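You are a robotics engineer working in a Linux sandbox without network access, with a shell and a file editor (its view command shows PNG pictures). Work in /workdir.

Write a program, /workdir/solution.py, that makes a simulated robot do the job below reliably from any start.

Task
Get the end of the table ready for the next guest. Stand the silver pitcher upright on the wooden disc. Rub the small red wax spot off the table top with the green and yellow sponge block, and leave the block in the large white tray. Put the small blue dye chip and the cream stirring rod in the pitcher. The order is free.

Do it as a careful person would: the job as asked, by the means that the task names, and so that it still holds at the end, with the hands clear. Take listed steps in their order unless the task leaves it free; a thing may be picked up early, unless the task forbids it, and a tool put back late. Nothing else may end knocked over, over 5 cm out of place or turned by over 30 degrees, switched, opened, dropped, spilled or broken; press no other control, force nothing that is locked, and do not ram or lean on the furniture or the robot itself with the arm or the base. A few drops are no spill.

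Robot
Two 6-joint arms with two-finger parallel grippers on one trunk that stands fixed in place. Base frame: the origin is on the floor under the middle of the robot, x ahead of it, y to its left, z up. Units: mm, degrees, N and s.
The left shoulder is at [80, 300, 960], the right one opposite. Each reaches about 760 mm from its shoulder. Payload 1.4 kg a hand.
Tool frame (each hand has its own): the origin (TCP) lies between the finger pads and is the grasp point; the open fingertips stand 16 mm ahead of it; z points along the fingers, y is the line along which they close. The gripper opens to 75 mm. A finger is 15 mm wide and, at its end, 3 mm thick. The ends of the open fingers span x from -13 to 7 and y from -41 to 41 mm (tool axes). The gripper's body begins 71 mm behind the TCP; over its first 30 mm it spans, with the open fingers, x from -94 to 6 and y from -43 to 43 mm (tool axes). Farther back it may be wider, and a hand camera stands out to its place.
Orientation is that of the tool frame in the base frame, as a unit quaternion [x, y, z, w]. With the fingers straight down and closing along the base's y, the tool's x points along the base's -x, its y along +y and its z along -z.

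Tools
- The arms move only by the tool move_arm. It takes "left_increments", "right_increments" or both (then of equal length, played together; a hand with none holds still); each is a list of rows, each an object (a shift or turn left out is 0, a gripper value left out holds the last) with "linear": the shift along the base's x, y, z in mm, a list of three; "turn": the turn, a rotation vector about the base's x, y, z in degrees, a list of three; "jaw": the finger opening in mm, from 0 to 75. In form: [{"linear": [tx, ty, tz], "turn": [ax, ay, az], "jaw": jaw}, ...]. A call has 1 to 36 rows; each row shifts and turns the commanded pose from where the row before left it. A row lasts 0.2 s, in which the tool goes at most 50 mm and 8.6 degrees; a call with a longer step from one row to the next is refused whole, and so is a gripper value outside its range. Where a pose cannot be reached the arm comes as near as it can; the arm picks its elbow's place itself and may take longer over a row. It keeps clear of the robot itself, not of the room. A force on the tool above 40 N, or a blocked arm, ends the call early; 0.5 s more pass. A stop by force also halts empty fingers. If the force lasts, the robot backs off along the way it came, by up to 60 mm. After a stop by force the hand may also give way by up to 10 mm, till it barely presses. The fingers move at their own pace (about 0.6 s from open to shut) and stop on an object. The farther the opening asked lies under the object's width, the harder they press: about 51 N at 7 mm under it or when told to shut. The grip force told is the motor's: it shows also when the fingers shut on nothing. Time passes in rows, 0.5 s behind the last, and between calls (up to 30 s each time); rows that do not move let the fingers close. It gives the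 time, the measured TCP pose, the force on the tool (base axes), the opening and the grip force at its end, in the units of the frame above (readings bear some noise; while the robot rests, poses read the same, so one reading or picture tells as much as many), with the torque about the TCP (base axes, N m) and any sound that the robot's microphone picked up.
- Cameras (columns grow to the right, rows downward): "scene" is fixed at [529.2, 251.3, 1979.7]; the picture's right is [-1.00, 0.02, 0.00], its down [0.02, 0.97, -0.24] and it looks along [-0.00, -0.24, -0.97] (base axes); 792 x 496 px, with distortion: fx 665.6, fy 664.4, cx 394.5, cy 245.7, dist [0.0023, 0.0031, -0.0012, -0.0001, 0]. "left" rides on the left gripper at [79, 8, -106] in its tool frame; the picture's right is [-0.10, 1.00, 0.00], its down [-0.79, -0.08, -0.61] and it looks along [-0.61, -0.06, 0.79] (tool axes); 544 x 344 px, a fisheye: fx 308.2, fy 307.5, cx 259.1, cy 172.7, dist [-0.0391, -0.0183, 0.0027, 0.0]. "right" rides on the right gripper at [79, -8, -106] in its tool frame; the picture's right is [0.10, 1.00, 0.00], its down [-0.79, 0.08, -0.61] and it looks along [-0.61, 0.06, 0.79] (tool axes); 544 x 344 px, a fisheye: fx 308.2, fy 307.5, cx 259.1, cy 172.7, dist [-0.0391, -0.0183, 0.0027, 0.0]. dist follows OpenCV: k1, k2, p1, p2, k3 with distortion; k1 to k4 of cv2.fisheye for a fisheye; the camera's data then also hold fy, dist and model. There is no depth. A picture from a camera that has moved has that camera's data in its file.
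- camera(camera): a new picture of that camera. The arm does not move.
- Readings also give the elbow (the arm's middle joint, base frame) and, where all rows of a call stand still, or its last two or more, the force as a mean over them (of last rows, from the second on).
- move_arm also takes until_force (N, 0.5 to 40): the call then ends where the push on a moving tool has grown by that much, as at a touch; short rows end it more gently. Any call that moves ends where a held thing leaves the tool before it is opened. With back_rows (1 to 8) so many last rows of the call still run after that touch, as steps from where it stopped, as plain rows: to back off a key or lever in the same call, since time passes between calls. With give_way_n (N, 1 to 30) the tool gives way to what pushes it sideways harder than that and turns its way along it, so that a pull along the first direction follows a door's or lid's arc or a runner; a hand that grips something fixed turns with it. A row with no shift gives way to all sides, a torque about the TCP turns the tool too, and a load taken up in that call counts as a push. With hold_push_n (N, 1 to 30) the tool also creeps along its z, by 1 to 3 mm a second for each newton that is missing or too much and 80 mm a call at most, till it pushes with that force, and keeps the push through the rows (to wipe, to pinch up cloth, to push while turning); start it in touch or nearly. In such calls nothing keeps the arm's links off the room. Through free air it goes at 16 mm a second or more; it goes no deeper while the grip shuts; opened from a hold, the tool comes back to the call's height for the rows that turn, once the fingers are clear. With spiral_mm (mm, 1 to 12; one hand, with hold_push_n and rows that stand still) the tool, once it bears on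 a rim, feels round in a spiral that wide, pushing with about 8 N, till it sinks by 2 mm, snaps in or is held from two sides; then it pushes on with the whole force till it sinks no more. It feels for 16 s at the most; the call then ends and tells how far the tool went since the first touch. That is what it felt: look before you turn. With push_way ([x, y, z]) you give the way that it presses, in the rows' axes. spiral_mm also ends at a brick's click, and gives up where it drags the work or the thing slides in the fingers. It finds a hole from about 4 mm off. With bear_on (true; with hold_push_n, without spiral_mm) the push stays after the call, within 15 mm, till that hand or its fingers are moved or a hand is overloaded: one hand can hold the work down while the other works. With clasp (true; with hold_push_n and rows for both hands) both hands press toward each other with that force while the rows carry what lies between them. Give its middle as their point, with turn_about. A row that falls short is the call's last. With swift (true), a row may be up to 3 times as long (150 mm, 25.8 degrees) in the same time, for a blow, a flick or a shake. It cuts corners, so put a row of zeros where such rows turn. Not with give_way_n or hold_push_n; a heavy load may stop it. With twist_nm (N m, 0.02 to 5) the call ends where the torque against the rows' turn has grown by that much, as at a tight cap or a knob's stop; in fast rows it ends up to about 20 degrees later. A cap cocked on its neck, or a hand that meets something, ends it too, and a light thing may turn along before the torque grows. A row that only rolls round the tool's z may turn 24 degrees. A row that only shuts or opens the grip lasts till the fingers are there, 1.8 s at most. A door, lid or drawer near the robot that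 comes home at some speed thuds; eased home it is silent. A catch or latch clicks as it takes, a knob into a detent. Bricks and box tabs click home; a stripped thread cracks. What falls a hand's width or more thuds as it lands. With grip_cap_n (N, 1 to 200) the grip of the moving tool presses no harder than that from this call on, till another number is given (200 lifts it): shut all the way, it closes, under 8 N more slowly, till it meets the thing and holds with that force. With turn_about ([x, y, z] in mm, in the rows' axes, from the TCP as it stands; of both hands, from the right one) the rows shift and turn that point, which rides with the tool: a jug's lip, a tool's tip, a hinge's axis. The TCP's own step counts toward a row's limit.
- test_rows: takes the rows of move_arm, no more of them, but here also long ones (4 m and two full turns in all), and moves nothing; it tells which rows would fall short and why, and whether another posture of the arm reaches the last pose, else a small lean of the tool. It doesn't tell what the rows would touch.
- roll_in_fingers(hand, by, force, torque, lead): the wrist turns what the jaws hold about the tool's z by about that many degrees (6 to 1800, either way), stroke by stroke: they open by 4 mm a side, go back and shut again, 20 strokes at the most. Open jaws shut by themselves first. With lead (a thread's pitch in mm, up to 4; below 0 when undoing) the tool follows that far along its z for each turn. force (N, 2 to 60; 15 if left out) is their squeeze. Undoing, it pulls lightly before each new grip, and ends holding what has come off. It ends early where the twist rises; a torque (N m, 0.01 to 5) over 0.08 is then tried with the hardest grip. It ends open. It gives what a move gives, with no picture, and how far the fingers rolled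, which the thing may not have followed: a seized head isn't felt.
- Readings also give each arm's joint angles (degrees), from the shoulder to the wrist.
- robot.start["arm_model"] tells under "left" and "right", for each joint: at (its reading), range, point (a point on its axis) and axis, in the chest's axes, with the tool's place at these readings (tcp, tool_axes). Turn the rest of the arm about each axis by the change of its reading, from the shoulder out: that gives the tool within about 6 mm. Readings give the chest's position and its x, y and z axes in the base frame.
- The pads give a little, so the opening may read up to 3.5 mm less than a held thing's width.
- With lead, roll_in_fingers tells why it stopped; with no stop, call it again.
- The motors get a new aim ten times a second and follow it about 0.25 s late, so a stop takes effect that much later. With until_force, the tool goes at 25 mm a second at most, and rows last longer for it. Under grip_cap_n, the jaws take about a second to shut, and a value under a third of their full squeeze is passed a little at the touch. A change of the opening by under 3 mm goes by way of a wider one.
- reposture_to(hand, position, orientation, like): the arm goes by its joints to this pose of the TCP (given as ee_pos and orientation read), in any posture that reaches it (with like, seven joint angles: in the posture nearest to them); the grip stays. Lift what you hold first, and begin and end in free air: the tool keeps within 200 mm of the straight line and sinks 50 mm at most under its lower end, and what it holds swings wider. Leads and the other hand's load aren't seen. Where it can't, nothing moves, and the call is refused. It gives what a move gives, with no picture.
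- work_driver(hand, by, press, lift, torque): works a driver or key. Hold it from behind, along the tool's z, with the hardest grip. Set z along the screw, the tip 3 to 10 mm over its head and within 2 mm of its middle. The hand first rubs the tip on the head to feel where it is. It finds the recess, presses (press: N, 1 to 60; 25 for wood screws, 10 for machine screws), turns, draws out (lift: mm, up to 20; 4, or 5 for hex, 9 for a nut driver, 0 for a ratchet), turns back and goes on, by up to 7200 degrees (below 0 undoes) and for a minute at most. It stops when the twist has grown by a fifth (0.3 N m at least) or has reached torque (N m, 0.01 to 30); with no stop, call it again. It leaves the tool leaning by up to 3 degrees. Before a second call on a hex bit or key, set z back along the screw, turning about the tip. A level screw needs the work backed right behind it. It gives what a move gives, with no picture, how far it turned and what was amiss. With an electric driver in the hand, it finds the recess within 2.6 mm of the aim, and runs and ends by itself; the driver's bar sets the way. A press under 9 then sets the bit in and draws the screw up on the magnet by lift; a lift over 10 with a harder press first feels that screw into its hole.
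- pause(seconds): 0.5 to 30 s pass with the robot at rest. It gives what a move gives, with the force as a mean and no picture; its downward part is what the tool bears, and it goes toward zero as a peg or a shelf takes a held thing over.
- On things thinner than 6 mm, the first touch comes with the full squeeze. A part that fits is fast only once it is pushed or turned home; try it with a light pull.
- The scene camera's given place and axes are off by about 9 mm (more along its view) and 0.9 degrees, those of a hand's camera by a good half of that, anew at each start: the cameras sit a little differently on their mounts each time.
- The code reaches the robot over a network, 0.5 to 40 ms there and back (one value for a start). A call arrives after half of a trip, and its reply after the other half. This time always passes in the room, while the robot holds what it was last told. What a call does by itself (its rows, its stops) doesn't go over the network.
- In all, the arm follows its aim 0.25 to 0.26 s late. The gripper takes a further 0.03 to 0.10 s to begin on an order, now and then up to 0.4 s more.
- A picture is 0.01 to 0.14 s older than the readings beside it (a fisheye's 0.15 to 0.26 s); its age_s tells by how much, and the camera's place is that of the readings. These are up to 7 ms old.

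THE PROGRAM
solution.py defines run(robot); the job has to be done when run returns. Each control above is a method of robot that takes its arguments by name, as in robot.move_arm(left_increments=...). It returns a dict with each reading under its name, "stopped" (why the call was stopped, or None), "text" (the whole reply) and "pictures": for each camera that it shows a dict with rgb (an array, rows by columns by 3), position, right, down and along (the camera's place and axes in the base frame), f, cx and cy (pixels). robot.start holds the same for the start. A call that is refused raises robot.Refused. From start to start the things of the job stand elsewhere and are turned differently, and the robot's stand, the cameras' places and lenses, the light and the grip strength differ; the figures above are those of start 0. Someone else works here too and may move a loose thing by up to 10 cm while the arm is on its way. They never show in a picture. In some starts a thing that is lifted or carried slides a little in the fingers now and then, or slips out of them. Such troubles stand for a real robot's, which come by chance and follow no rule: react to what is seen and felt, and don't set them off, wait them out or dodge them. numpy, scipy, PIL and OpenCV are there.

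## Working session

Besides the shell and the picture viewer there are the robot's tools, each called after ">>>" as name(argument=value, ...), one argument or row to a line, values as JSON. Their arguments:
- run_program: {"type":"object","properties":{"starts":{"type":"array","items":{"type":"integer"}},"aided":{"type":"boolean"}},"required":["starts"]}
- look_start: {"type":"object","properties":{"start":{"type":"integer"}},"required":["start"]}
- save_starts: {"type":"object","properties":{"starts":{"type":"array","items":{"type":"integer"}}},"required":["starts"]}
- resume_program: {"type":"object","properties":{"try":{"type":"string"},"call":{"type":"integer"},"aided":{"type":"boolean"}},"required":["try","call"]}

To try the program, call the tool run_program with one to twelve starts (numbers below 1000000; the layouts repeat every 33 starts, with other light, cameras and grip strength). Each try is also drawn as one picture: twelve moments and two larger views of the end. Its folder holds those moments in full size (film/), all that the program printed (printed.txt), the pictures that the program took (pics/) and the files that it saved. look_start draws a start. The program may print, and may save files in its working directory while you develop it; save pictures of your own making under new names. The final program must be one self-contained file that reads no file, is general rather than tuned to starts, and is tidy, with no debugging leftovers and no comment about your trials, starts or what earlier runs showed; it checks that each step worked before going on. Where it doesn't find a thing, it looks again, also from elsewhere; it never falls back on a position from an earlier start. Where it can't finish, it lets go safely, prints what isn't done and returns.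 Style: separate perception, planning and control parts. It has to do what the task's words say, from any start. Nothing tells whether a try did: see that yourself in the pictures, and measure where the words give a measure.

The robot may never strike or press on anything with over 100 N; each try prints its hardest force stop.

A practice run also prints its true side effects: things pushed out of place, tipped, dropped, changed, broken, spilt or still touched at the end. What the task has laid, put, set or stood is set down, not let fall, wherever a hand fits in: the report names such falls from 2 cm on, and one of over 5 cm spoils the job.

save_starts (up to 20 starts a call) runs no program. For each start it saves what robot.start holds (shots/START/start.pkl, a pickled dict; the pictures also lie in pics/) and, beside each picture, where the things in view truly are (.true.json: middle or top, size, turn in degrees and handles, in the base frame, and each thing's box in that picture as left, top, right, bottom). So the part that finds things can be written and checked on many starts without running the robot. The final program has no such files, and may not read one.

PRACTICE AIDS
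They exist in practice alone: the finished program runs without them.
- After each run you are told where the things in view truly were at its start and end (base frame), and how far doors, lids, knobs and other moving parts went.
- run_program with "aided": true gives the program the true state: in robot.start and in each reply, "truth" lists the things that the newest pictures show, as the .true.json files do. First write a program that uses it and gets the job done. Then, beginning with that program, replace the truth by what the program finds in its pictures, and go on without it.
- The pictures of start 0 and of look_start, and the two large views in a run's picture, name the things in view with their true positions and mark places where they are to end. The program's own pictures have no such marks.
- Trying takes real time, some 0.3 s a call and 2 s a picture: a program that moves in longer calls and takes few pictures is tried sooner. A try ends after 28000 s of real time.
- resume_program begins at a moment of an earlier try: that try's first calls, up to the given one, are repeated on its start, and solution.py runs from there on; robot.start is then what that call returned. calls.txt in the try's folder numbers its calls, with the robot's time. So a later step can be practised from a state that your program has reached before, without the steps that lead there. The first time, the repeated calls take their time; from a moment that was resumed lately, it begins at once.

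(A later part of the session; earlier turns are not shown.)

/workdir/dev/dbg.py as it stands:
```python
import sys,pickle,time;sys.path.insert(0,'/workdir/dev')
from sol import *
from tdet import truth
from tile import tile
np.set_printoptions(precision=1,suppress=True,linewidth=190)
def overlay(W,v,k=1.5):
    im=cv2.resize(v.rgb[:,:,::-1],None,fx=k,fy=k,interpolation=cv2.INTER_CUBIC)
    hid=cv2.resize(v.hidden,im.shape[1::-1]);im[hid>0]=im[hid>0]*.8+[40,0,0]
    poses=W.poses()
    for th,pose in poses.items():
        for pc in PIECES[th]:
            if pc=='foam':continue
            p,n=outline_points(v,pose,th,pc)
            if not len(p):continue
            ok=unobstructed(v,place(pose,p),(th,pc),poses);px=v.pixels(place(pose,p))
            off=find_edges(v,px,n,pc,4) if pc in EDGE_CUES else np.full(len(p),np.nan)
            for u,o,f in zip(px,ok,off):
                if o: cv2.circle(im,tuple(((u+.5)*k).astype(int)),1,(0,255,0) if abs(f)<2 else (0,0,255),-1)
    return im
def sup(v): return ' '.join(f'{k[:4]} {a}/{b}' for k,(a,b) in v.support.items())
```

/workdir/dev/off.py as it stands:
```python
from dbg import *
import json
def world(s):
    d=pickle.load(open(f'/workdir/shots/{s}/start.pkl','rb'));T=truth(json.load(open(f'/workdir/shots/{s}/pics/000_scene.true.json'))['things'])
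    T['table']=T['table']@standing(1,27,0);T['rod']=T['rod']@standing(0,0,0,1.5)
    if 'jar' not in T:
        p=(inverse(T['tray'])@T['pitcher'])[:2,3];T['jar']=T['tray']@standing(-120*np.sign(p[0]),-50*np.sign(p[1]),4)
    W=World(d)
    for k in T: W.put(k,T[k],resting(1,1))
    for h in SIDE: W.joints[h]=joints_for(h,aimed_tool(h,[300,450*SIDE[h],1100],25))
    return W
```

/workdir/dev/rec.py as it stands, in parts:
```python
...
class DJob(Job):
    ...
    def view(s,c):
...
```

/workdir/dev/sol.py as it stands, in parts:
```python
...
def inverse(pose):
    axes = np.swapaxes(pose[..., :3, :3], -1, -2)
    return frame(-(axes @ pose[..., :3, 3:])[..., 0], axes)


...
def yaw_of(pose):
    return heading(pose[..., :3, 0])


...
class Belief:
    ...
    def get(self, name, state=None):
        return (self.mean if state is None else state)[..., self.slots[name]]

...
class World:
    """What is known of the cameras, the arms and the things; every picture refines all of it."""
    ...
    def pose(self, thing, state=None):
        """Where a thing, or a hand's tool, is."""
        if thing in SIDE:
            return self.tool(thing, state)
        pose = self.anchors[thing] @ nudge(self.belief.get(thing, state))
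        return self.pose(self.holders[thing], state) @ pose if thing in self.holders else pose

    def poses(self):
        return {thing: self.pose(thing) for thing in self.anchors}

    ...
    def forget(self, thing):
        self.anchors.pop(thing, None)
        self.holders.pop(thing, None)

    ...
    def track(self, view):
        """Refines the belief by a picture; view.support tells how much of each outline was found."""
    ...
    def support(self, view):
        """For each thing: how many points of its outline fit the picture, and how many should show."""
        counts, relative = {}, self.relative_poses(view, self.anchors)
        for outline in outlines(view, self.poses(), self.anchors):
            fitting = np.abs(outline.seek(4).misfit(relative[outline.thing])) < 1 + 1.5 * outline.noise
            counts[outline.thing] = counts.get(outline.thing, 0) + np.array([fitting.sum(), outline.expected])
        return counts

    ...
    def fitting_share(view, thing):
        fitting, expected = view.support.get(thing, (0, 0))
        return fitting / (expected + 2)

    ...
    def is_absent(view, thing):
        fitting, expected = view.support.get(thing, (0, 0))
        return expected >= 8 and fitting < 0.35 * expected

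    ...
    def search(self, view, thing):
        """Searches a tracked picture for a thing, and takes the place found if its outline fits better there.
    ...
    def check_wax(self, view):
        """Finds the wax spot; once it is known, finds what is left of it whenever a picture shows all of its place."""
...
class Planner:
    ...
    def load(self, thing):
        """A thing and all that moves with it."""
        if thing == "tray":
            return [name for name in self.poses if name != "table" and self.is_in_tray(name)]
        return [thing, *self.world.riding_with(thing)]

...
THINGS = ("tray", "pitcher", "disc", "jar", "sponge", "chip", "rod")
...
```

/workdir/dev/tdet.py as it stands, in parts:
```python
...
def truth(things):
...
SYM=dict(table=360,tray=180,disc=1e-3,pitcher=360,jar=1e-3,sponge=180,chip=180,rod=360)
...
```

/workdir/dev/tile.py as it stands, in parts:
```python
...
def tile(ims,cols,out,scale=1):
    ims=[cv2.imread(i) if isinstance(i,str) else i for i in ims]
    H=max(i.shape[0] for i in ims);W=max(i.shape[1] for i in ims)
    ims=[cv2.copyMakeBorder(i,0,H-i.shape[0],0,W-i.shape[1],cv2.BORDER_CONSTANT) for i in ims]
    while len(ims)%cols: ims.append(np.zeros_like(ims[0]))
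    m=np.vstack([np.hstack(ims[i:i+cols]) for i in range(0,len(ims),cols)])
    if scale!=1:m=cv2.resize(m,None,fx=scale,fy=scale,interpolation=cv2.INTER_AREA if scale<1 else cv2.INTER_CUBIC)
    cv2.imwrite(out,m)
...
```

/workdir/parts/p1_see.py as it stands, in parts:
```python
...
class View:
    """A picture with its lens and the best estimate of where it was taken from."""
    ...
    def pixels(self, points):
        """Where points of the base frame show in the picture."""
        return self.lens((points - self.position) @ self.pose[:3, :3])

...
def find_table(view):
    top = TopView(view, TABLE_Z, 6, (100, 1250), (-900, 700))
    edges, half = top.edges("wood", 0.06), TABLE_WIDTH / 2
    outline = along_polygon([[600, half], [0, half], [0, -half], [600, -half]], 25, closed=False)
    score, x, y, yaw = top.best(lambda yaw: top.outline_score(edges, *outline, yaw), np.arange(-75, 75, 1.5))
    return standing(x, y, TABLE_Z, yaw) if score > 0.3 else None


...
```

View /workdir/view/t.png

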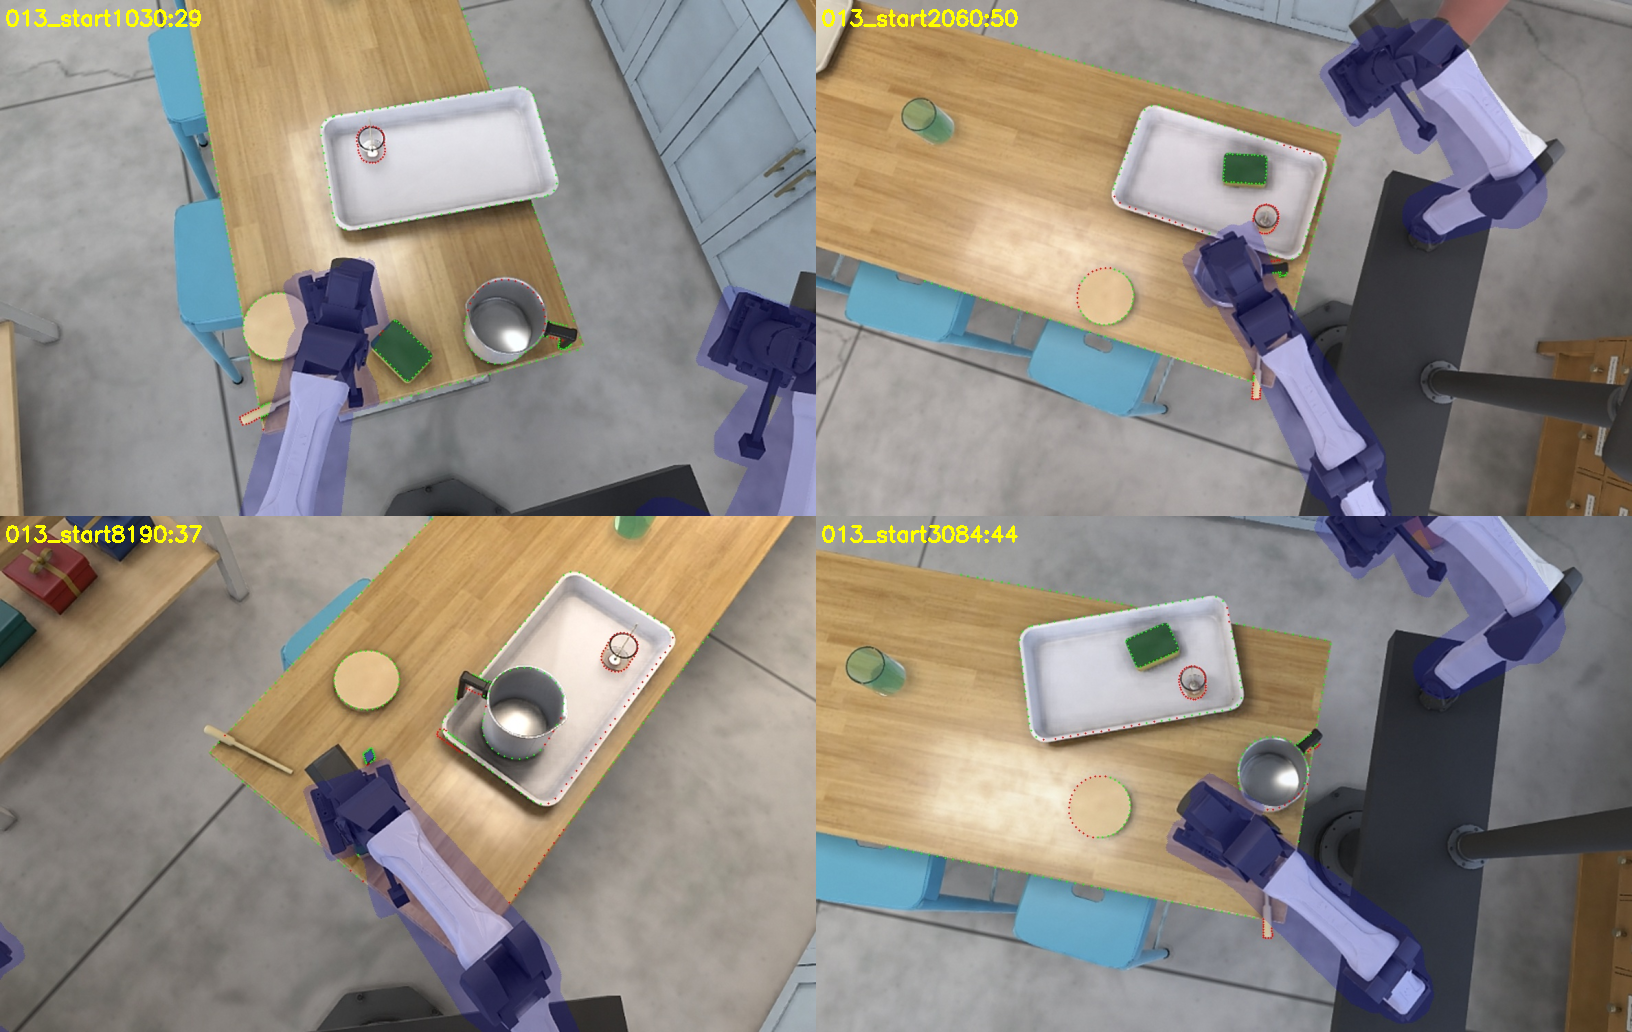

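```bash
cd /workdir; cp -r parts parts_v3; grep -n "rod" runs/013_start8190/full.txt | cut -c1-170 | sed -E 's/(tabl|tray|pitc|disc|chip|spon) [0-9]+\/[0-9]+ //g; s/ (tra|spo|jar|chi|dis|pit)\([-0-9,]*\)//g' | head -40; cat dev/ed.py; cat dev/both.sh; cat dev/t_str.py; ls runs/*/w001.pkl | wc -l;  ls runs/*/w*.pkl | wc -l
```

```text
1:  2 #5 t14 left rod 7/17 | rod(-63,-403,0)
2:  3 #7 t17 left rod 8/17 | rod(-64,-404,0)
3:  4 #10 t25 right rod 0/6 | rod(-61,-409,0)
4:  5 #12 t28 right rod 0/3 | rod(-59,-411,0)
5:  6 #14 t33 scene rod 11/23 | rod(-60,-411,0) spo(7,
7:  7 #17 t45 right | rod(-58,-411,0)
8:  8 #18 t45 scene rod 11/25 | rod(-58,-411,0)
9:  9 #20 t49 right | rod(-60,-412,0)
10:  10 #21 t49 scene rod 12/26 | rod(-60,-412,0)
12:  11 #27 t65 right | rod(-61,-413,0)tilt 1/None
14:  12 #28 t65 scene rod 12/26 | rod(-62,-413,0)tilt 1
16:  13 #36 t89 right | rod(-62,-413,0)tilt 0/None
18:  14 #37 t89 scene rod 12/26 | rod(-62,-413,0)tilt 
20:  15 #45 t104 scene rod 13/27 | rod(-63,-412,0) sp
21:   after: rod(-63,-412,0) inside set() wax 621 
23:  16 #48 t115 right rod 0/7 | rod(-64,-413,0)
24:  17 #49 t115 scene rod 11/23 | rod(-64,-412,0)
25:  18 #51 t119 right rod 0/8 | rod(-63,-412,0)
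26:  19 #52 t119 scene rod 11/23 | rod(-64,-412,0)
28:  20 #59 t138 right rod 4/4 | rod(-64,-412,0)tilt 0/Non
30:  21 #60 t138 scene rod 10/24 | rod(-66,-410,0)tilt
32:  22 #68 t161 right | rod(-66,-411,0)tilt 0/None
34:  23 #69 t161 scene rod 12/27 | rod(-66,-410,0)til
36:  24 #77 t177 scene rod 10/25 | rod(-66,-410,0) s
37:   after: rod(-66,-410,0) inside set() wax 621 
39:  25 #80 t189 right rod 0/15 | rod(-66,-410,0)
40:  26 #81 t189 scene rod 9/22 | rod(-66,-410,0)
41:  27 #83 t195 right rod 0/12 | rod(-66,-410,0)
42:  28 #84 t195 scene rod 7/22 | rod(-66,-410,0)
44:  29 #91 t214 right rod 14/19 | rod(-65,-408,0)tilt 0/No
46:  30 #92 t214 scene rod 9/26 | rod(-65,-408,0)tilt 0
48:  31 #100 t237 right rod 4/25 | rod(-65,-408,0)tilt 1/None
50:  32 #101 t237 scene rod 9/26 | rod(-65,-408,0)ti
52:  33 #109 t254 scene rod 10/26 | rod(-66,-408,0)
53:   after: rod(-66,-408,0) inside set() wax 621 
55:  34 #112 t269 right rod 14/34 | rod(-66,-408,0) sp
56:  35 #113 t269 scene rod 9/26 | rod(-66,-408,0)
57:  36 #115 t275 right rod 8/27 | rod(-66,-408,0) spo(
58:  37 #116 t275 scene rod 9/26 | rod(-66,-408,0)
59:   NOTICED sponge (['rod'], False) look 37 rod(-67,-410,0)
import re
def sub(f,a,b,n=1):
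    p='/workdir/parts/'+f;s=open(p).read();assert s.count(a)>=1,(f,a[:60]);assert n==0 or s.count(a)==n,(f,a[:60],s.count(a));open(p,'w').write(s.replace(a,b))
def cut(f,a,b,new):
    p='/workdir/parts/'+f;s=open(p).read();i=s.index(a);j=s.index(b,i) if b else len(s);open(p,'w').write(s[:i]+new+s[j:])
#!/bin/bash
cd /workdir/dev; export OMP_NUM_THREADS=1 OPENBLAS_NUM_THREADS=1
python3 $1 "${2:-list(range(33))}[0::2]" "${@:3}" > /tmp/a.txt 2>&1 & python3 $1 "${2:-list(range(33))}[1::2]" "${@:3}" > /tmp/b.txt 2>&1; wait; cat /tmp/a.txt /tmp/b.txt | sort -n -s
from off import *
from t_plan import d
def sim(W,n=14):
    W.wax=np.array([[96.,-48,0]]);o=[];hist=[W.poses()]
    for i in range(n):
        S=Strategy(W)
        if not S.undone(): break
        t=S.next_step()
        if not t.hand: o.append('STUCK '+str(S.undone()));break
        st=t.stations[-1];g=S.poses[st.base]@st.goals[t.choices[-1]]
        o.append(f"{t.thing[:3]}>{'wax>'*(len(t.stations)>1)}{st.base[:3]} {d(t)}"+(f"z{st.goals[t.choices[0]][2,3]:.0f}" if st.of_tool else '')+(f" {flat_distance(g,S.poses['tray']):.0f}mm" if t.thing=='tray' else ''))
        if len(t.stations)>1: W.wax=W.wax[:0]
        if st.base=='pitcher': W.put(t.thing,g if t.thing=='rod' else S.poses['pitcher'],resting(1,1),'pitcher')
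        else:
            if t.thing=='tray' and W.tray_home is None: W.tray_home=inverse(S.poses['table'])@S.poses['tray']
            A=S.after(t)
            for k in S.load(t.thing):
                if k not in W.holders: W.put(k,A.poses[k],resting(1,1))
        hist.append(W.poses())
    else: o.append('LOOP')
    return o,hist
if __name__=='__main__':
  for s in eval(sys.argv[1]):
    t0=time.process_time();o,_=sim(world(s))
    print(s,' | '.join(o),f'{time.process_time()-t0:.0f}s',flush=True)
24
1427
```

>>> save_starts(
  starts=[200,201,202,203,204,205,206,207,208,209,210,211,212,213,214,215,216,217,218,219],
)

```text
shots/200: start.pkl, pics/000_scene.true.json, pics/000_right.true.json, pics/000_left.true.json
shots/201: start.pkl, pics/000_scene.true.json, pics/000_right.true.json, pics/000_left.true.json
shots/202: start.pkl, pics/000_scene.true.json, pics/000_right.true.json, pics/000_left.true.json
shots/203: start.pkl, pics/000_scene.true.json, pics/000_right.true.json, pics/000_left.true.json
shots/204: start.pkl, pics/000_scene.true.json, pics/000_right.true.json, pics/000_left.true.json
shots/205: start.pkl, pics/000_scene.true.json, pics/000_right.true.json, pics/000_left.true.json
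shots/206: start.pkl, pics/000_scene.true.json, pics/000_right.true.json, pics/000_left.true.json
shots/207: start.pkl, pics/000_scene.true.json, pics/000_right.true.json, pics/000_left.true.json
shots/208: start.pkl, pics/000_scene.true.json, pics/000_right.true.json, pics/000_left.true.json
shots/209: start.pkl, pics/000_scene.true.json, pics/000_right.true.json, pics/000_left.true.json
shots/210: start.pkl, pics/000_scene.true.json, pics/000_right.true.json, pics/000_left.true.json
shots/211: start.pkl, pics/000_scene.true.json, pics/000_right.true.json, pics/000_left.true.json
shots/212: start.pkl, pics/000_scene.true.json, pics/000_right.true.json, pics/000_left.true.json
shots/213: start.pkl, pics/000_scene.true.json, pics/000_right.true.json, pics/000_left.true.json
shots/214: start.pkl, pics/000_scene.true.json, pics/000_right.true.json, pics/000_left.true.json
shots/215: start.pkl, pics/000_scene.true.json, pics/000_right.true.json, pics/000_left.true.json
shots/216: start.pkl, pics/000_scene.true.json, pics/000_right.true.json, pics/000_left.true.json
shots/217: start.pkl, pics/000_scene.true.json, pics/000_right.true.json, pics/000_left.true.json
shots/218: start.pkl, pics/000_scene.true.json, pics/000_right.true.json, pics/000_left.true.json
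shots/219: start.pkl, pics/000_scene.true.json, pics/000_right.true.json, pics/000_left.true.json
```

```bash
cd /workdir/dev; cat tdet.py; cat off.py; cat tile.py
```

```text
import sys,pickle,json,time;sys.path.insert(0,'/workdir/dev')
from sol import *
def truth(things):
    T={}
    for t in things:
        c=np.array(t['centre']);n=t['name']
        if 'pitcher' in n:
            y=t['yaw'];T['pitcher']=standing(c[0],c[1],t['foot_top_z'][0],y)@standing(-27.5,0,0)
        elif 'lid' in n:T['disc']=standing(c[0],c[1],900)
        elif 'tray' in n:T['tray']=standing(c[0],c[1],900,t['yaw']+90)
        elif 'chip' in n:T['chip']=standing(c[0],c[1],900,t['yaw'])
        elif 'jar' in n:T['jar']=standing(c[0],c[1],904)
        elif 'rod' in n:
            T['rod']=standing(c[0],c[1],900,t['yaw']-80);T['table']=standing(c[0],c[1],900,t['yaw']-180)@standing(-47,-257,0)
        elif 'sponge' in n:
            k=np.array(t['corners']);a,b=k[1]-k[0],k[2]-k[1];T['sponge']=standing(c[0],c[1],900,heading(a if np.hypot(*a[:2])>np.hypot(*b[:2]) else b))
    return T
SYM=dict(table=360,tray=180,disc=1e-3,pitcher=360,jar=1e-3,sponge=180,chip=180,rod=360)
if __name__=='__main__':
  for s in (range(int(sys.argv[1]),int(sys.argv[2]))):
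    d=pickle.load(open(f'shots/{s}/start.pkl','rb'));T=truth(json.load(open(f'shots/{s}/pics/000_scene.true.json'))['things'])
    v=View(d['pictures']['scene']);t0=time.process_time()
    F={'table':find_table(v)};tb=F['table']
    F['tray']=find_tray(v,tb);sz=lambda p:904. if in_tray(F['tray'],p) else 900.
    F['disc']=find_disc(v,tb);F['pitcher']=find_pitcher(v,tb,sz);F['jar']=find_jar(v,F['tray']);F['sponge']=find_sponge(v,tb,sz);F['chip']=find_chip(v,tb,sz);F['rod']=find_rod(v,tb)
    w=find_wax(v,tb)
    off=np.median([F[n][:2,3]-T[n][:2,3] for n in F if n in T and F[n] is not None],0)
    out=[]
    for n in F:
        if F[n] is None: out.append(n+' NONE')
        elif n in T:
            e=F[n][:2,3]-T[n][:2,3]-off;a=(yaw_of(F[n])-yaw_of(T[n])+SYM[n]/2)%SYM[n]-SYM[n]/2
            out.append(f"{n[:3]} {np.hypot(*e):.0f}/{a:.0f}"+('!!' if np.hypot(*e)>12 or abs(a)>12 else ''))
    print(s,off.round(),' '.join(out),'jar',None if F['jar'] is None else (inverse(F['tray'])@F['jar'])[:2,3].round(),'wax',None if w is None else (place(inverse(tb),w).mean(0)[:2].round(),len(w)*2.25),round(time.process_time()-t0,1))
from dbg import *
import json
def world(s):
    d=pickle.load(open(f'/workdir/shots/{s}/start.pkl','rb'));T=truth(json.load(open(f'/workdir/shots/{s}/pics/000_scene.true.json'))['things'])
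    T['table']=T['table']@standing(1,27,0);T['rod']=T['rod']@standing(0,0,0,1.5)
    if 'jar' not in T:
        p=(inverse(T['tray'])@T['pitcher'])[:2,3];T['jar']=T['tray']@standing(-120*np.sign(p[0]),-50*np.sign(p[1]),4)
    W=World(d)
    for k in T: W.put(k,T[k],resting(1,1))
    for h in SIDE: W.joints[h]=joints_for(h,aimed_tool(h,[300,450*SIDE[h],1100],25))
    return W
import sys,cv2,numpy as np
def tile(ims,cols,out,scale=1):
    ims=[cv2.imread(i) if isinstance(i,str) else i for i in ims]
    H=max(i.shape[0] for i in ims);W=max(i.shape[1] for i in ims)
    ims=[cv2.copyMakeBorder(i,0,H-i.shape[0],0,W-i.shape[1],cv2.BORDER_CONSTANT) for i in ims]
    while len(ims)%cols: ims.append(np.zeros_like(ims[0]))
    m=np.vstack([np.hstack(ims[i:i+cols]) for i in range(0,len(ims),cols)])
    if scale!=1:m=cv2.resize(m,None,fx=scale,fy=scale,interpolation=cv2.INTER_AREA if scale<1 else cv2.INTER_CUBIC)
    cv2.imwrite(out,m)
if __name__=='__main__': tile(sys.argv[3:],int(sys.argv[1]),'/workdir/view/t.png',float(sys.argv[2]))
```

>>> save_starts(
  starts=[220,221,222,223,224,225,226,227,228,229,230,231,232,233,234,235,236,237,238,239],
)

```text
shots/220: start.pkl, pics/000_scene.true.json, pics/000_right.true.json, pics/000_left.true.json
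shots/221: start.pkl, pics/000_scene.true.json, pics/000_right.true.json, pics/000_left.true.json
shots/222: start.pkl, pics/000_scene.true.json, pics/000_right.true.json, pics/000_left.true.json
shots/223: start.pkl, pics/000_scene.true.json, pics/000_right.true.json, pics/000_left.true.json
shots/224: start.pkl, pics/000_scene.true.json, pics/000_right.true.json, pics/000_left.true.json
shots/225: start.pkl, pics/000_scene.true.json, pics/000_right.true.json, pics/000_left.true.json
shots/226: start.pkl, pics/000_scene.true.json, pics/000_right.true.json, pics/000_left.true.json
shots/227: start.pkl, pics/000_scene.true.json, pics/000_right.true.json, pics/000_left.true.json
shots/228: start.pkl, pics/000_scene.true.json, pics/000_right.true.json, pics/000_left.true.json
shots/229: start.pkl, pics/000_scene.true.json, pics/000_right.true.json, pics/000_left.true.json
shots/230: start.pkl, pics/000_scene.true.json, pics/000_right.true.json, pics/000_left.true.json
shots/231: start.pkl, pics/000_scene.true.json, pics/000_right.true.json, pics/000_left.true.json
shots/232: start.pkl, pics/000_scene.true.json, pics/000_right.true.json, pics/000_left.true.json
shots/233: start.pkl, pics/000_scene.true.json, pics/000_right.true.json, pics/000_left.true.json
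shots/234: start.pkl, pics/000_scene.true.json, pics/000_right.true.json, pics/000_left.true.json
shots/235: start.pkl, pics/000_scene.true.json, pics/000_right.true.json, pics/000_left.true.json
shots/236: start.pkl, pics/000_scene.true.json, pics/000_right.true.json, pics/000_left.true.json
shots/237: start.pkl, pics/000_scene.true.json, pics/000_right.true.json, pics/000_left.true.json
shots/238: start.pkl, pics/000_scene.true.json, pics/000_right.true.json, pics/000_left.true.json
shots/239: start.pkl, pics/000_scene.true.json, pics/000_right.true.json, pics/000_left.true.json
```

>>> save_starts(
  starts=[240,241,242,243,244,245,246,247,248,249,250,251,252,253,254,255,256,257,258,259],
)

```text
shots/240: start.pkl, pics/000_scene.true.json, pics/000_right.true.json, pics/000_left.true.json
shots/241: start.pkl, pics/000_scene.true.json, pics/000_right.true.json, pics/000_left.true.json
shots/242: start.pkl, pics/000_scene.true.json, pics/000_right.true.json, pics/000_left.true.json
shots/243: start.pkl, pics/000_scene.true.json, pics/000_right.true.json, pics/000_left.true.json
shots/244: start.pkl, pics/000_scene.true.json, pics/000_right.true.json, pics/000_left.true.json
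shots/245: start.pkl, pics/000_scene.true.json, pics/000_right.true.json, pics/000_left.true.json
shots/246: start.pkl, pics/000_scene.true.json, pics/000_right.true.json, pics/000_left.true.json
shots/247: start.pkl, pics/000_scene.true.json, pics/000_right.true.json, pics/000_left.true.json
shots/248: start.pkl, pics/000_scene.true.json, pics/000_right.true.json, pics/000_left.true.json
shots/249: start.pkl, pics/000_scene.true.json, pics/000_right.true.json, pics/000_left.true.json
shots/250: start.pkl, pics/000_scene.true.json, pics/000_right.true.json, pics/000_left.true.json
shots/251: start.pkl, pics/000_scene.true.json, pics/000_right.true.json, pics/000_left.true.json
shots/252: start.pkl, pics/000_scene.true.json, pics/000_right.true.json, pics/000_left.true.json
shots/253: start.pkl, pics/000_scene.true.json, pics/000_right.true.json, pics/000_left.true.json
shots/254: start.pkl, pics/000_scene.true.json, pics/000_right.true.json, pics/000_left.true.json
shots/255: start.pkl, pics/000_scene.true.json, pics/000_right.true.json, pics/000_left.true.json
shots/256: start.pkl, pics/000_scene.true.json, pics/000_right.true.json, pics/000_left.true.json
shots/257: start.pkl, pics/000_scene.true.json, pics/000_right.true.json, pics/000_left.true.json
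shots/258: start.pkl, pics/000_scene.true.json, pics/000_right.true.json, pics/000_left.true.json
shots/259: start.pkl, pics/000_scene.true.json, pics/000_right.true.json, pics/000_left.true.json
```

>>> save_starts(
  starts=[260,261,262,263,264,265,266,267,268,269,270,271,272,273,274,275,276,277,278,279],
)

```text
shots/260: start.pkl, pics/000_scene.true.json, pics/000_right.true.json, pics/000_left.true.json
shots/261: start.pkl, pics/000_scene.true.json, pics/000_right.true.json, pics/000_left.true.json
shots/262: start.pkl, pics/000_scene.true.json, pics/000_right.true.json, pics/000_left.true.json
shots/263: start.pkl, pics/000_scene.true.json, pics/000_right.true.json, pics/000_left.true.json
shots/264: start.pkl, pics/000_scene.true.json, pics/000_right.true.json, pics/000_left.true.json
shots/265: start.pkl, pics/000_scene.true.json, pics/000_right.true.json, pics/000_left.true.json
shots/266: start.pkl, pics/000_scene.true.json, pics/000_right.true.json, pics/000_left.true.json
shots/267: start.pkl, pics/000_scene.true.json, pics/000_right.true.json, pics/000_left.true.json
shots/268: start.pkl, pics/000_scene.true.json, pics/000_right.true.json, pics/000_left.true.json
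shots/269: start.pkl, pics/000_scene.true.json, pics/000_right.true.json, pics/000_left.true.json
shots/270: start.pkl, pics/000_scene.true.json, pics/000_right.true.json, pics/000_left.true.json
shots/271: start.pkl, pics/000_scene.true.json, pics/000_right.true.json, pics/000_left.true.json
shots/272: start.pkl, pics/000_scene.true.json, pics/000_right.true.json, pics/000_left.true.json
shots/273: start.pkl, pics/000_scene.true.json, pics/000_right.true.json, pics/000_left.true.json
shots/274: start.pkl, pics/000_scene.true.json, pics/000_right.true.json, pics/000_left.true.json
shots/275: start.pkl, pics/000_scene.true.json, pics/000_right.true.json, pics/000_left.true.json
shots/276: start.pkl, pics/000_scene.true.json, pics/000_right.true.json, pics/000_left.true.json
shots/277: start.pkl, pics/000_scene.true.json, pics/000_right.true.json, pics/000_left.true.json
shots/278: start.pkl, pics/000_scene.true.json, pics/000_right.true.json, pics/000_left.true.json
shots/279: start.pkl, pics/000_scene.true.json, pics/000_right.true.json, pics/000_left.true.json
```

>>> save_starts(
  starts=[280,281,282,283,284,285,286,287,288,289,290,291,292,293,294,295,296,297,298,8190],
)

```text
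shots/280: start.pkl, pics/000_scene.true.json, pics/000_right.true.json, pics/000_left.true.json
shots/281: start.pkl, pics/000_scene.true.json, pics/000_right.true.json, pics/000_left.true.json
shots/282: start.pkl, pics/000_scene.true.json, pics/000_right.true.json, pics/000_left.true.json
shots/283: start.pkl, pics/000_scene.true.json, pics/000_right.true.json, pics/000_left.true.json
shots/284: start.pkl, pics/000_scene.true.json, pics/000_right.true.json, pics/000_left.true.json
shots/285: start.pkl, pics/000_scene.true.json, pics/000_right.true.json, pics/000_left.true.json
shots/286: start.pkl, pics/000_scene.true.json, pics/000_right.true.json, pics/000_left.true.json
shots/287: start.pkl, pics/000_scene.true.json, pics/000_right.true.json, pics/000_left.true.json
shots/288: start.pkl, pics/000_scene.true.json, pics/000_right.true.json, pics/000_left.true.json
shots/289: start.pkl, pics/000_scene.true.json, pics/000_right.true.json, pics/000_left.true.json
shots/290: start.pkl, pics/000_scene.true.json, pics/000_right.true.json, pics/000_left.true.json
shots/291: start.pkl, pics/000_scene.true.json, pics/000_right.true.json, pics/000_left.true.json
shots/292: start.pkl, pics/000_scene.true.json, pics/000_right.true.json, pics/000_left.true.json
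shots/293: start.pkl, pics/000_scene.true.json, pics/000_right.true.json, pics/000_left.true.json
shots/294: start.pkl, pics/000_scene.true.json, pics/000_right.true.json, pics/000_left.true.json
shots/295: start.pkl, pics/000_scene.true.json, pics/000_right.true.json, pics/000_left.true.json
shots/296: start.pkl, pics/000_scene.true.json, pics/000_right.true.json, pics/000_left.true.json
shots/297: start.pkl, pics/000_scene.true.json, pics/000_right.true.json, pics/000_left.true.json
shots/298: start.pkl, pics/000_scene.true.json, pics/000_right.true.json, pics/000_left.true.json
shots/8190: start.pkl, pics/000_scene.true.json, pics/000_right.true.json, pics/000_left.true.json
```

```bash
cd /workdir/dev; cat > t_first.py <<'E'
from dbg import *
from tdet import SYM
import json
for s in eval(sys.argv[1]):
    d=pickle.load(open(f'/workdir/shots/{s}/start.pkl','rb'));T=truth(json.load(open(f'/workdir/shots/{s}/pics/000_scene.true.json'))['things'])
    W=World(d);v=W.view('scene',d['pictures']['scene']);W.search(v,'table')
    for th in THINGS: W.search(v,th)
    W.check_wax(W.track(v))
    for th in THINGS:
        if not W.search(v,th) and W.is_absent(v,th): W.forget(th)
    F=W.poses();v.support=W.support(v)
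    off=np.median([F[n][:2,3]-T[n][:2,3] for n in F if n in T],0);out=[]
    for n in THINGS:
        if n not in F: out.append(n+(' NONE' if n in T or n=='jar' else ' none(hidden)'))
        elif n in T:
            e=F[n][:2,3]-T[n][:2,3]-off;a=(yaw_of(F[n])-yaw_of(T[n])+SYM[n]/2)%SYM[n]-SYM[n]/2
            if np.hypot(*e)>12 or abs(a)>12: out.append(f"{n} WRONG {np.hypot(*e):.0f}/{a:.0f} {v.support.get(n)}")
            elif n!='jar' and W.fitting_share(v,n)<.55: out.append(f"{n} weak {v.support.get(n)}")
        elif n!='jar': out.append(f'{n} not in truth {v.support.get(n)}')
    if W.spot is None: out.append('wax none')
    if out: print(s,'; '.join(out),flush=True)
E
time bash both.sh t_first.py "(list(range(200,299))+[8190])"
```

```text
200 tray weak [43 84]
201 tray weak [34 69]
202 tray weak [44 92]; sponge weak [17 33]
203 rod WRONG 319/-16 [ 7 17]
206 tray weak [43 78]
209 tray weak [42 86]
210 rod WRONG 1/-175 [26 43]
212 tray weak [45 87]
220 sponge NONE
223 tray weak [40 91]; chip NONE; rod WRONG 619/80 [ 0 51]
227 rod WRONG 356/156 [14 29]
231 rod WRONG 2/-175 [35 40]
232 rod WRONG 0/-175 [22 38]
233 tray weak [45 84]
234 tray weak [40 87]
236 tray weak [28 58]
238 tray weak [49 88]
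240 tray weak [43 87]
243 rod WRONG 2/-175 [22 38]
244 tray weak [43 87]
246 pitcher WRONG 13/-3 [21 50]; disc weak [20 37]
247 tray weak [42 84]
248 tray weak [39 83]
251 tray weak [37 75]
252 tray weak [41 86]; disc NONE
256 tray weak [45 94]; sponge weak [12 24]
257 pitcher weak [35 63]
259 tray weak [49 93]
260 tray weak [45 88]; pitcher weak [33 60]
261 rod WRONG 368/165 [ 1 25]
262 tray weak [40 80]
264 rod WRONG 6/-174 [22 31]
265 rod WRONG 54/-2 [24 47]
268 tray weak [35 69]
270 rod WRONG 463/173 [17 28]
274 tray weak [29 61]
276 rod WRONG 475/-84 [11 24]
279 tray weak [26 52]
286 tray weak [43 87]
289 tray weak [46 93]
290 pitcher weak [35 64]
297 rod WRONG 34/1 [36 47]
298 tray weak [40 85]; rod WRONG 1/-176 [24 41]
8190 tray weak [37 77]; rod WRONG 413/-11 [12 27]
real	3m16.687s
user	6m5.030s
sys	0m9.078s
```

```bash
cd /workdir/dev; cat > crops.py <<'E'
from dbg import *
import json
ims=[];th=sys.argv[1];R=int(sys.argv[2])
for s in eval(sys.argv[3]):
    d=pickle.load(open(f'/workdir/shots/{s}/start.pkl','rb'));T=truth(json.load(open(f'/workdir/shots/{s}/pics/000_scene.true.json'))['things'])
    v=View(d['pictures']['scene']);u=v.pixels(T[th][:3,3][None])[0].astype(int)
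    im=np.pad(v.rgb[:,:,::-1],((R,R),(R,R),(0,0)))[u[1]:u[1]+2*R,u[0]:u[0]+2*R];im=cv2.resize(im,(300,300),interpolation=cv2.INTER_CUBIC);cv2.putText(im,str(s),(5,20),0,.6,(0,0,255),2);ims.append(im)
tile(ims,5,'/workdir/view/t.png')
E
python3 crops.py rod 65 "[203,210,223,227,231,232,243,261,264,265,270,276,297,298,8190]"; cp ../view/t.png ../view/a.png; python3 - <<'E'
from dbg import *
tile([f'/workdir/shots/{s}/pics/000_scene.png' for s in (220,223,252,246)],2,'/workdir/view/b.png')
E
```

```text
(no output)
```

View /workdir/view/a.png

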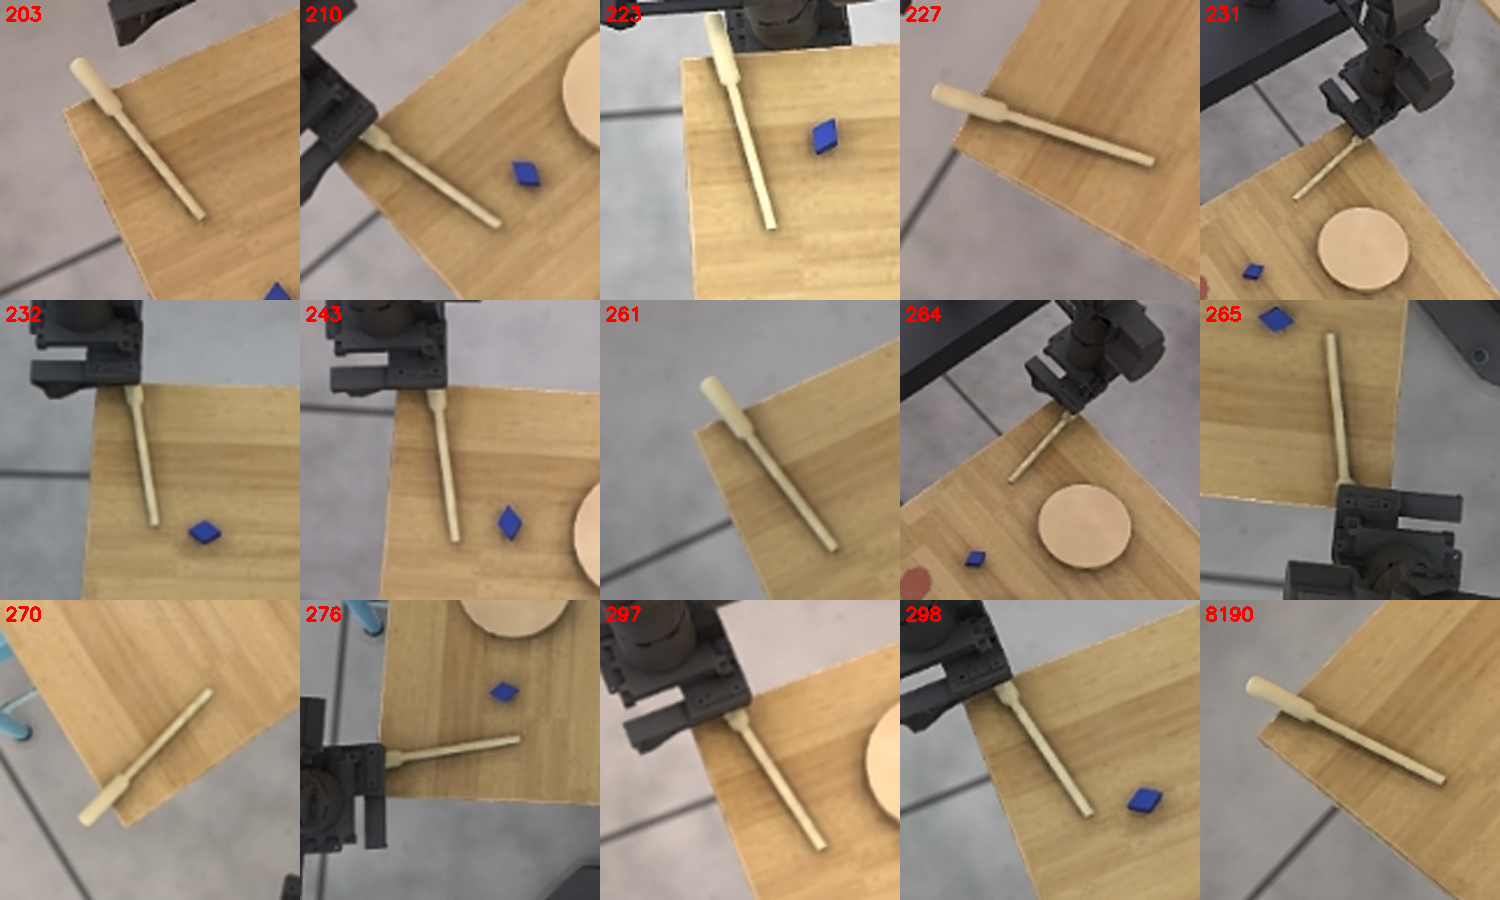

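View /workdir/view/b.png

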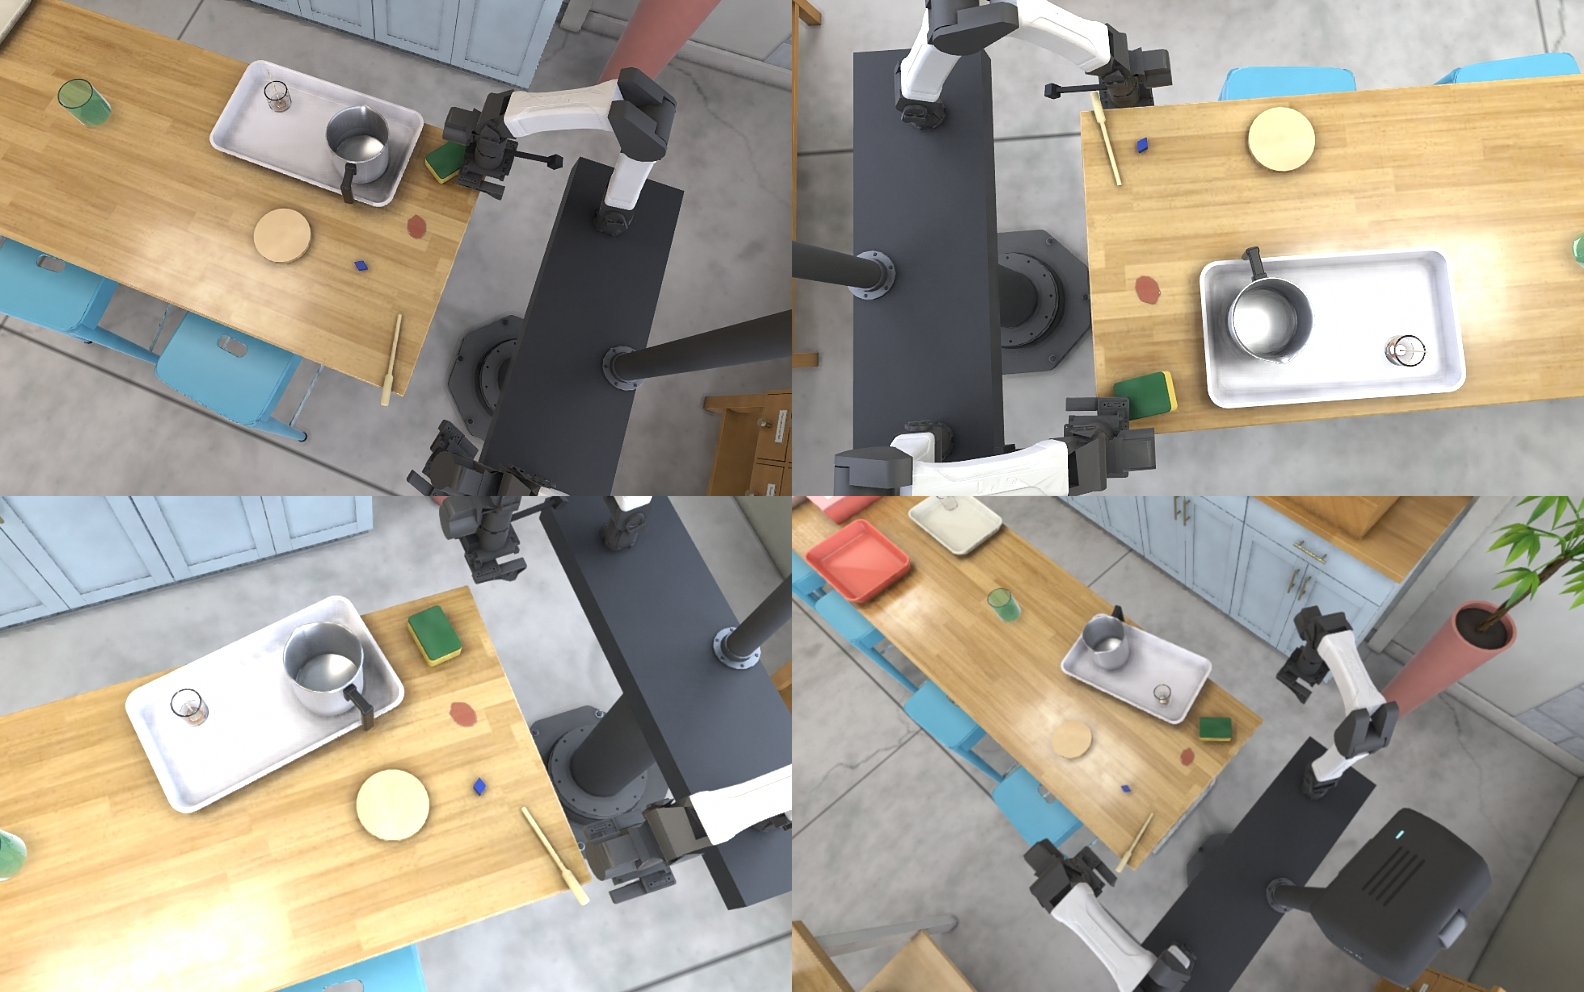

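```bash
cd /workdir/dev; cat > t1.py <<'E'
from dbg import *
import json
for s in (223,252,246,203,227,261,270,276,8190):
    d=pickle.load(open(f'/workdir/shots/{s}/start.pkl','rb'));T=truth(json.load(open(f'/workdir/shots/{s}/pics/000_scene.true.json'))['things'])
    W=World(d);v=W.view('scene',d['pictures']['scene']);f=find_table(v);W.search(v,'table')
    print(s,(inverse(T['table'])@f)[:2,3],yaw_of(f)-yaw_of(T['table']),(inverse(T['table'])@W.pose('table'))[:2,3],end=' ')
    for c in ('scene','left','right'):
        rgb=d['pictures'][c]['rgb'].reshape(-1,3).astype(float);m=rgb.max(1)
        g=rgb[(m>60)&(m<235)&(np.ptp(rgb,axis=1)<0.2*m)];r=np.median(g/g.mean(1,keepdims=True),0)
        print(c,'%.3f %.3f %.3f'%tuple(r),'%.2f'%(len(g)/len(rgb)),end=' | ')
    print()
E
python3 t1.py
```

```text
223 [-4. 50.] 0.0 [-4. 50.] scene 0.998 0.998 1.002 0.55 | left 1.064 0.981 0.955 0.62 | right 1.032 0.986 0.983 0.76 | 
252 [0. 6.] 0.0 [0. 6.] scene 0.975 0.997 1.027 0.51 | left 1.030 0.991 0.980 0.60 | right 1.040 0.990 0.970 0.71 | 
246 [-2. 58.] 0.0 [-2. 58.] scene 1.011 1.000 0.990 0.63 | left 1.018 1.002 0.981 0.60 | right 1.000 1.004 0.998 0.69 | 
203 [ 4. 36.] 0.0 [ 4. 36.] scene 1.063 0.982 0.955 0.52 | left 1.044 0.988 0.967 0.60 | right 1.028 0.993 0.980 0.81 | 
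227 [10. 44.] 0.0 [10. 44.] scene 1.064 0.982 0.954 0.54 | left 0.989 0.993 1.018 0.66 | right 0.967 1.002 1.032 0.65 | 
261 [16.6 15.9] 0.0 [16.6 15.9] scene 1.010 0.997 0.992 0.56 | left 1.036 0.991 0.973 0.79 | right 1.019 0.998 0.984 0.73 | 
270 [-0.4 32.8] 1.5 [-0.4 32.8] scene 1.039 1.000 0.961 0.61 | left 1.026 1.002 0.972 0.78 | right 0.993 1.000 1.008 0.67 | 
276 [ 8. 50.] 0.0 [ 8. 50.] scene 1.009 1.000 0.994 0.63 | left 1.006 0.988 1.006 0.69 | right 1.012 0.986 1.002 0.74 | 
8190 [-4.6 45.6] -1.5 [-4.6 45.6] scene 1.045 1.000 0.955 0.59 | left 0.987 1.005 1.008 0.76 | right 0.995 1.003 1.003 0.69 | 
```

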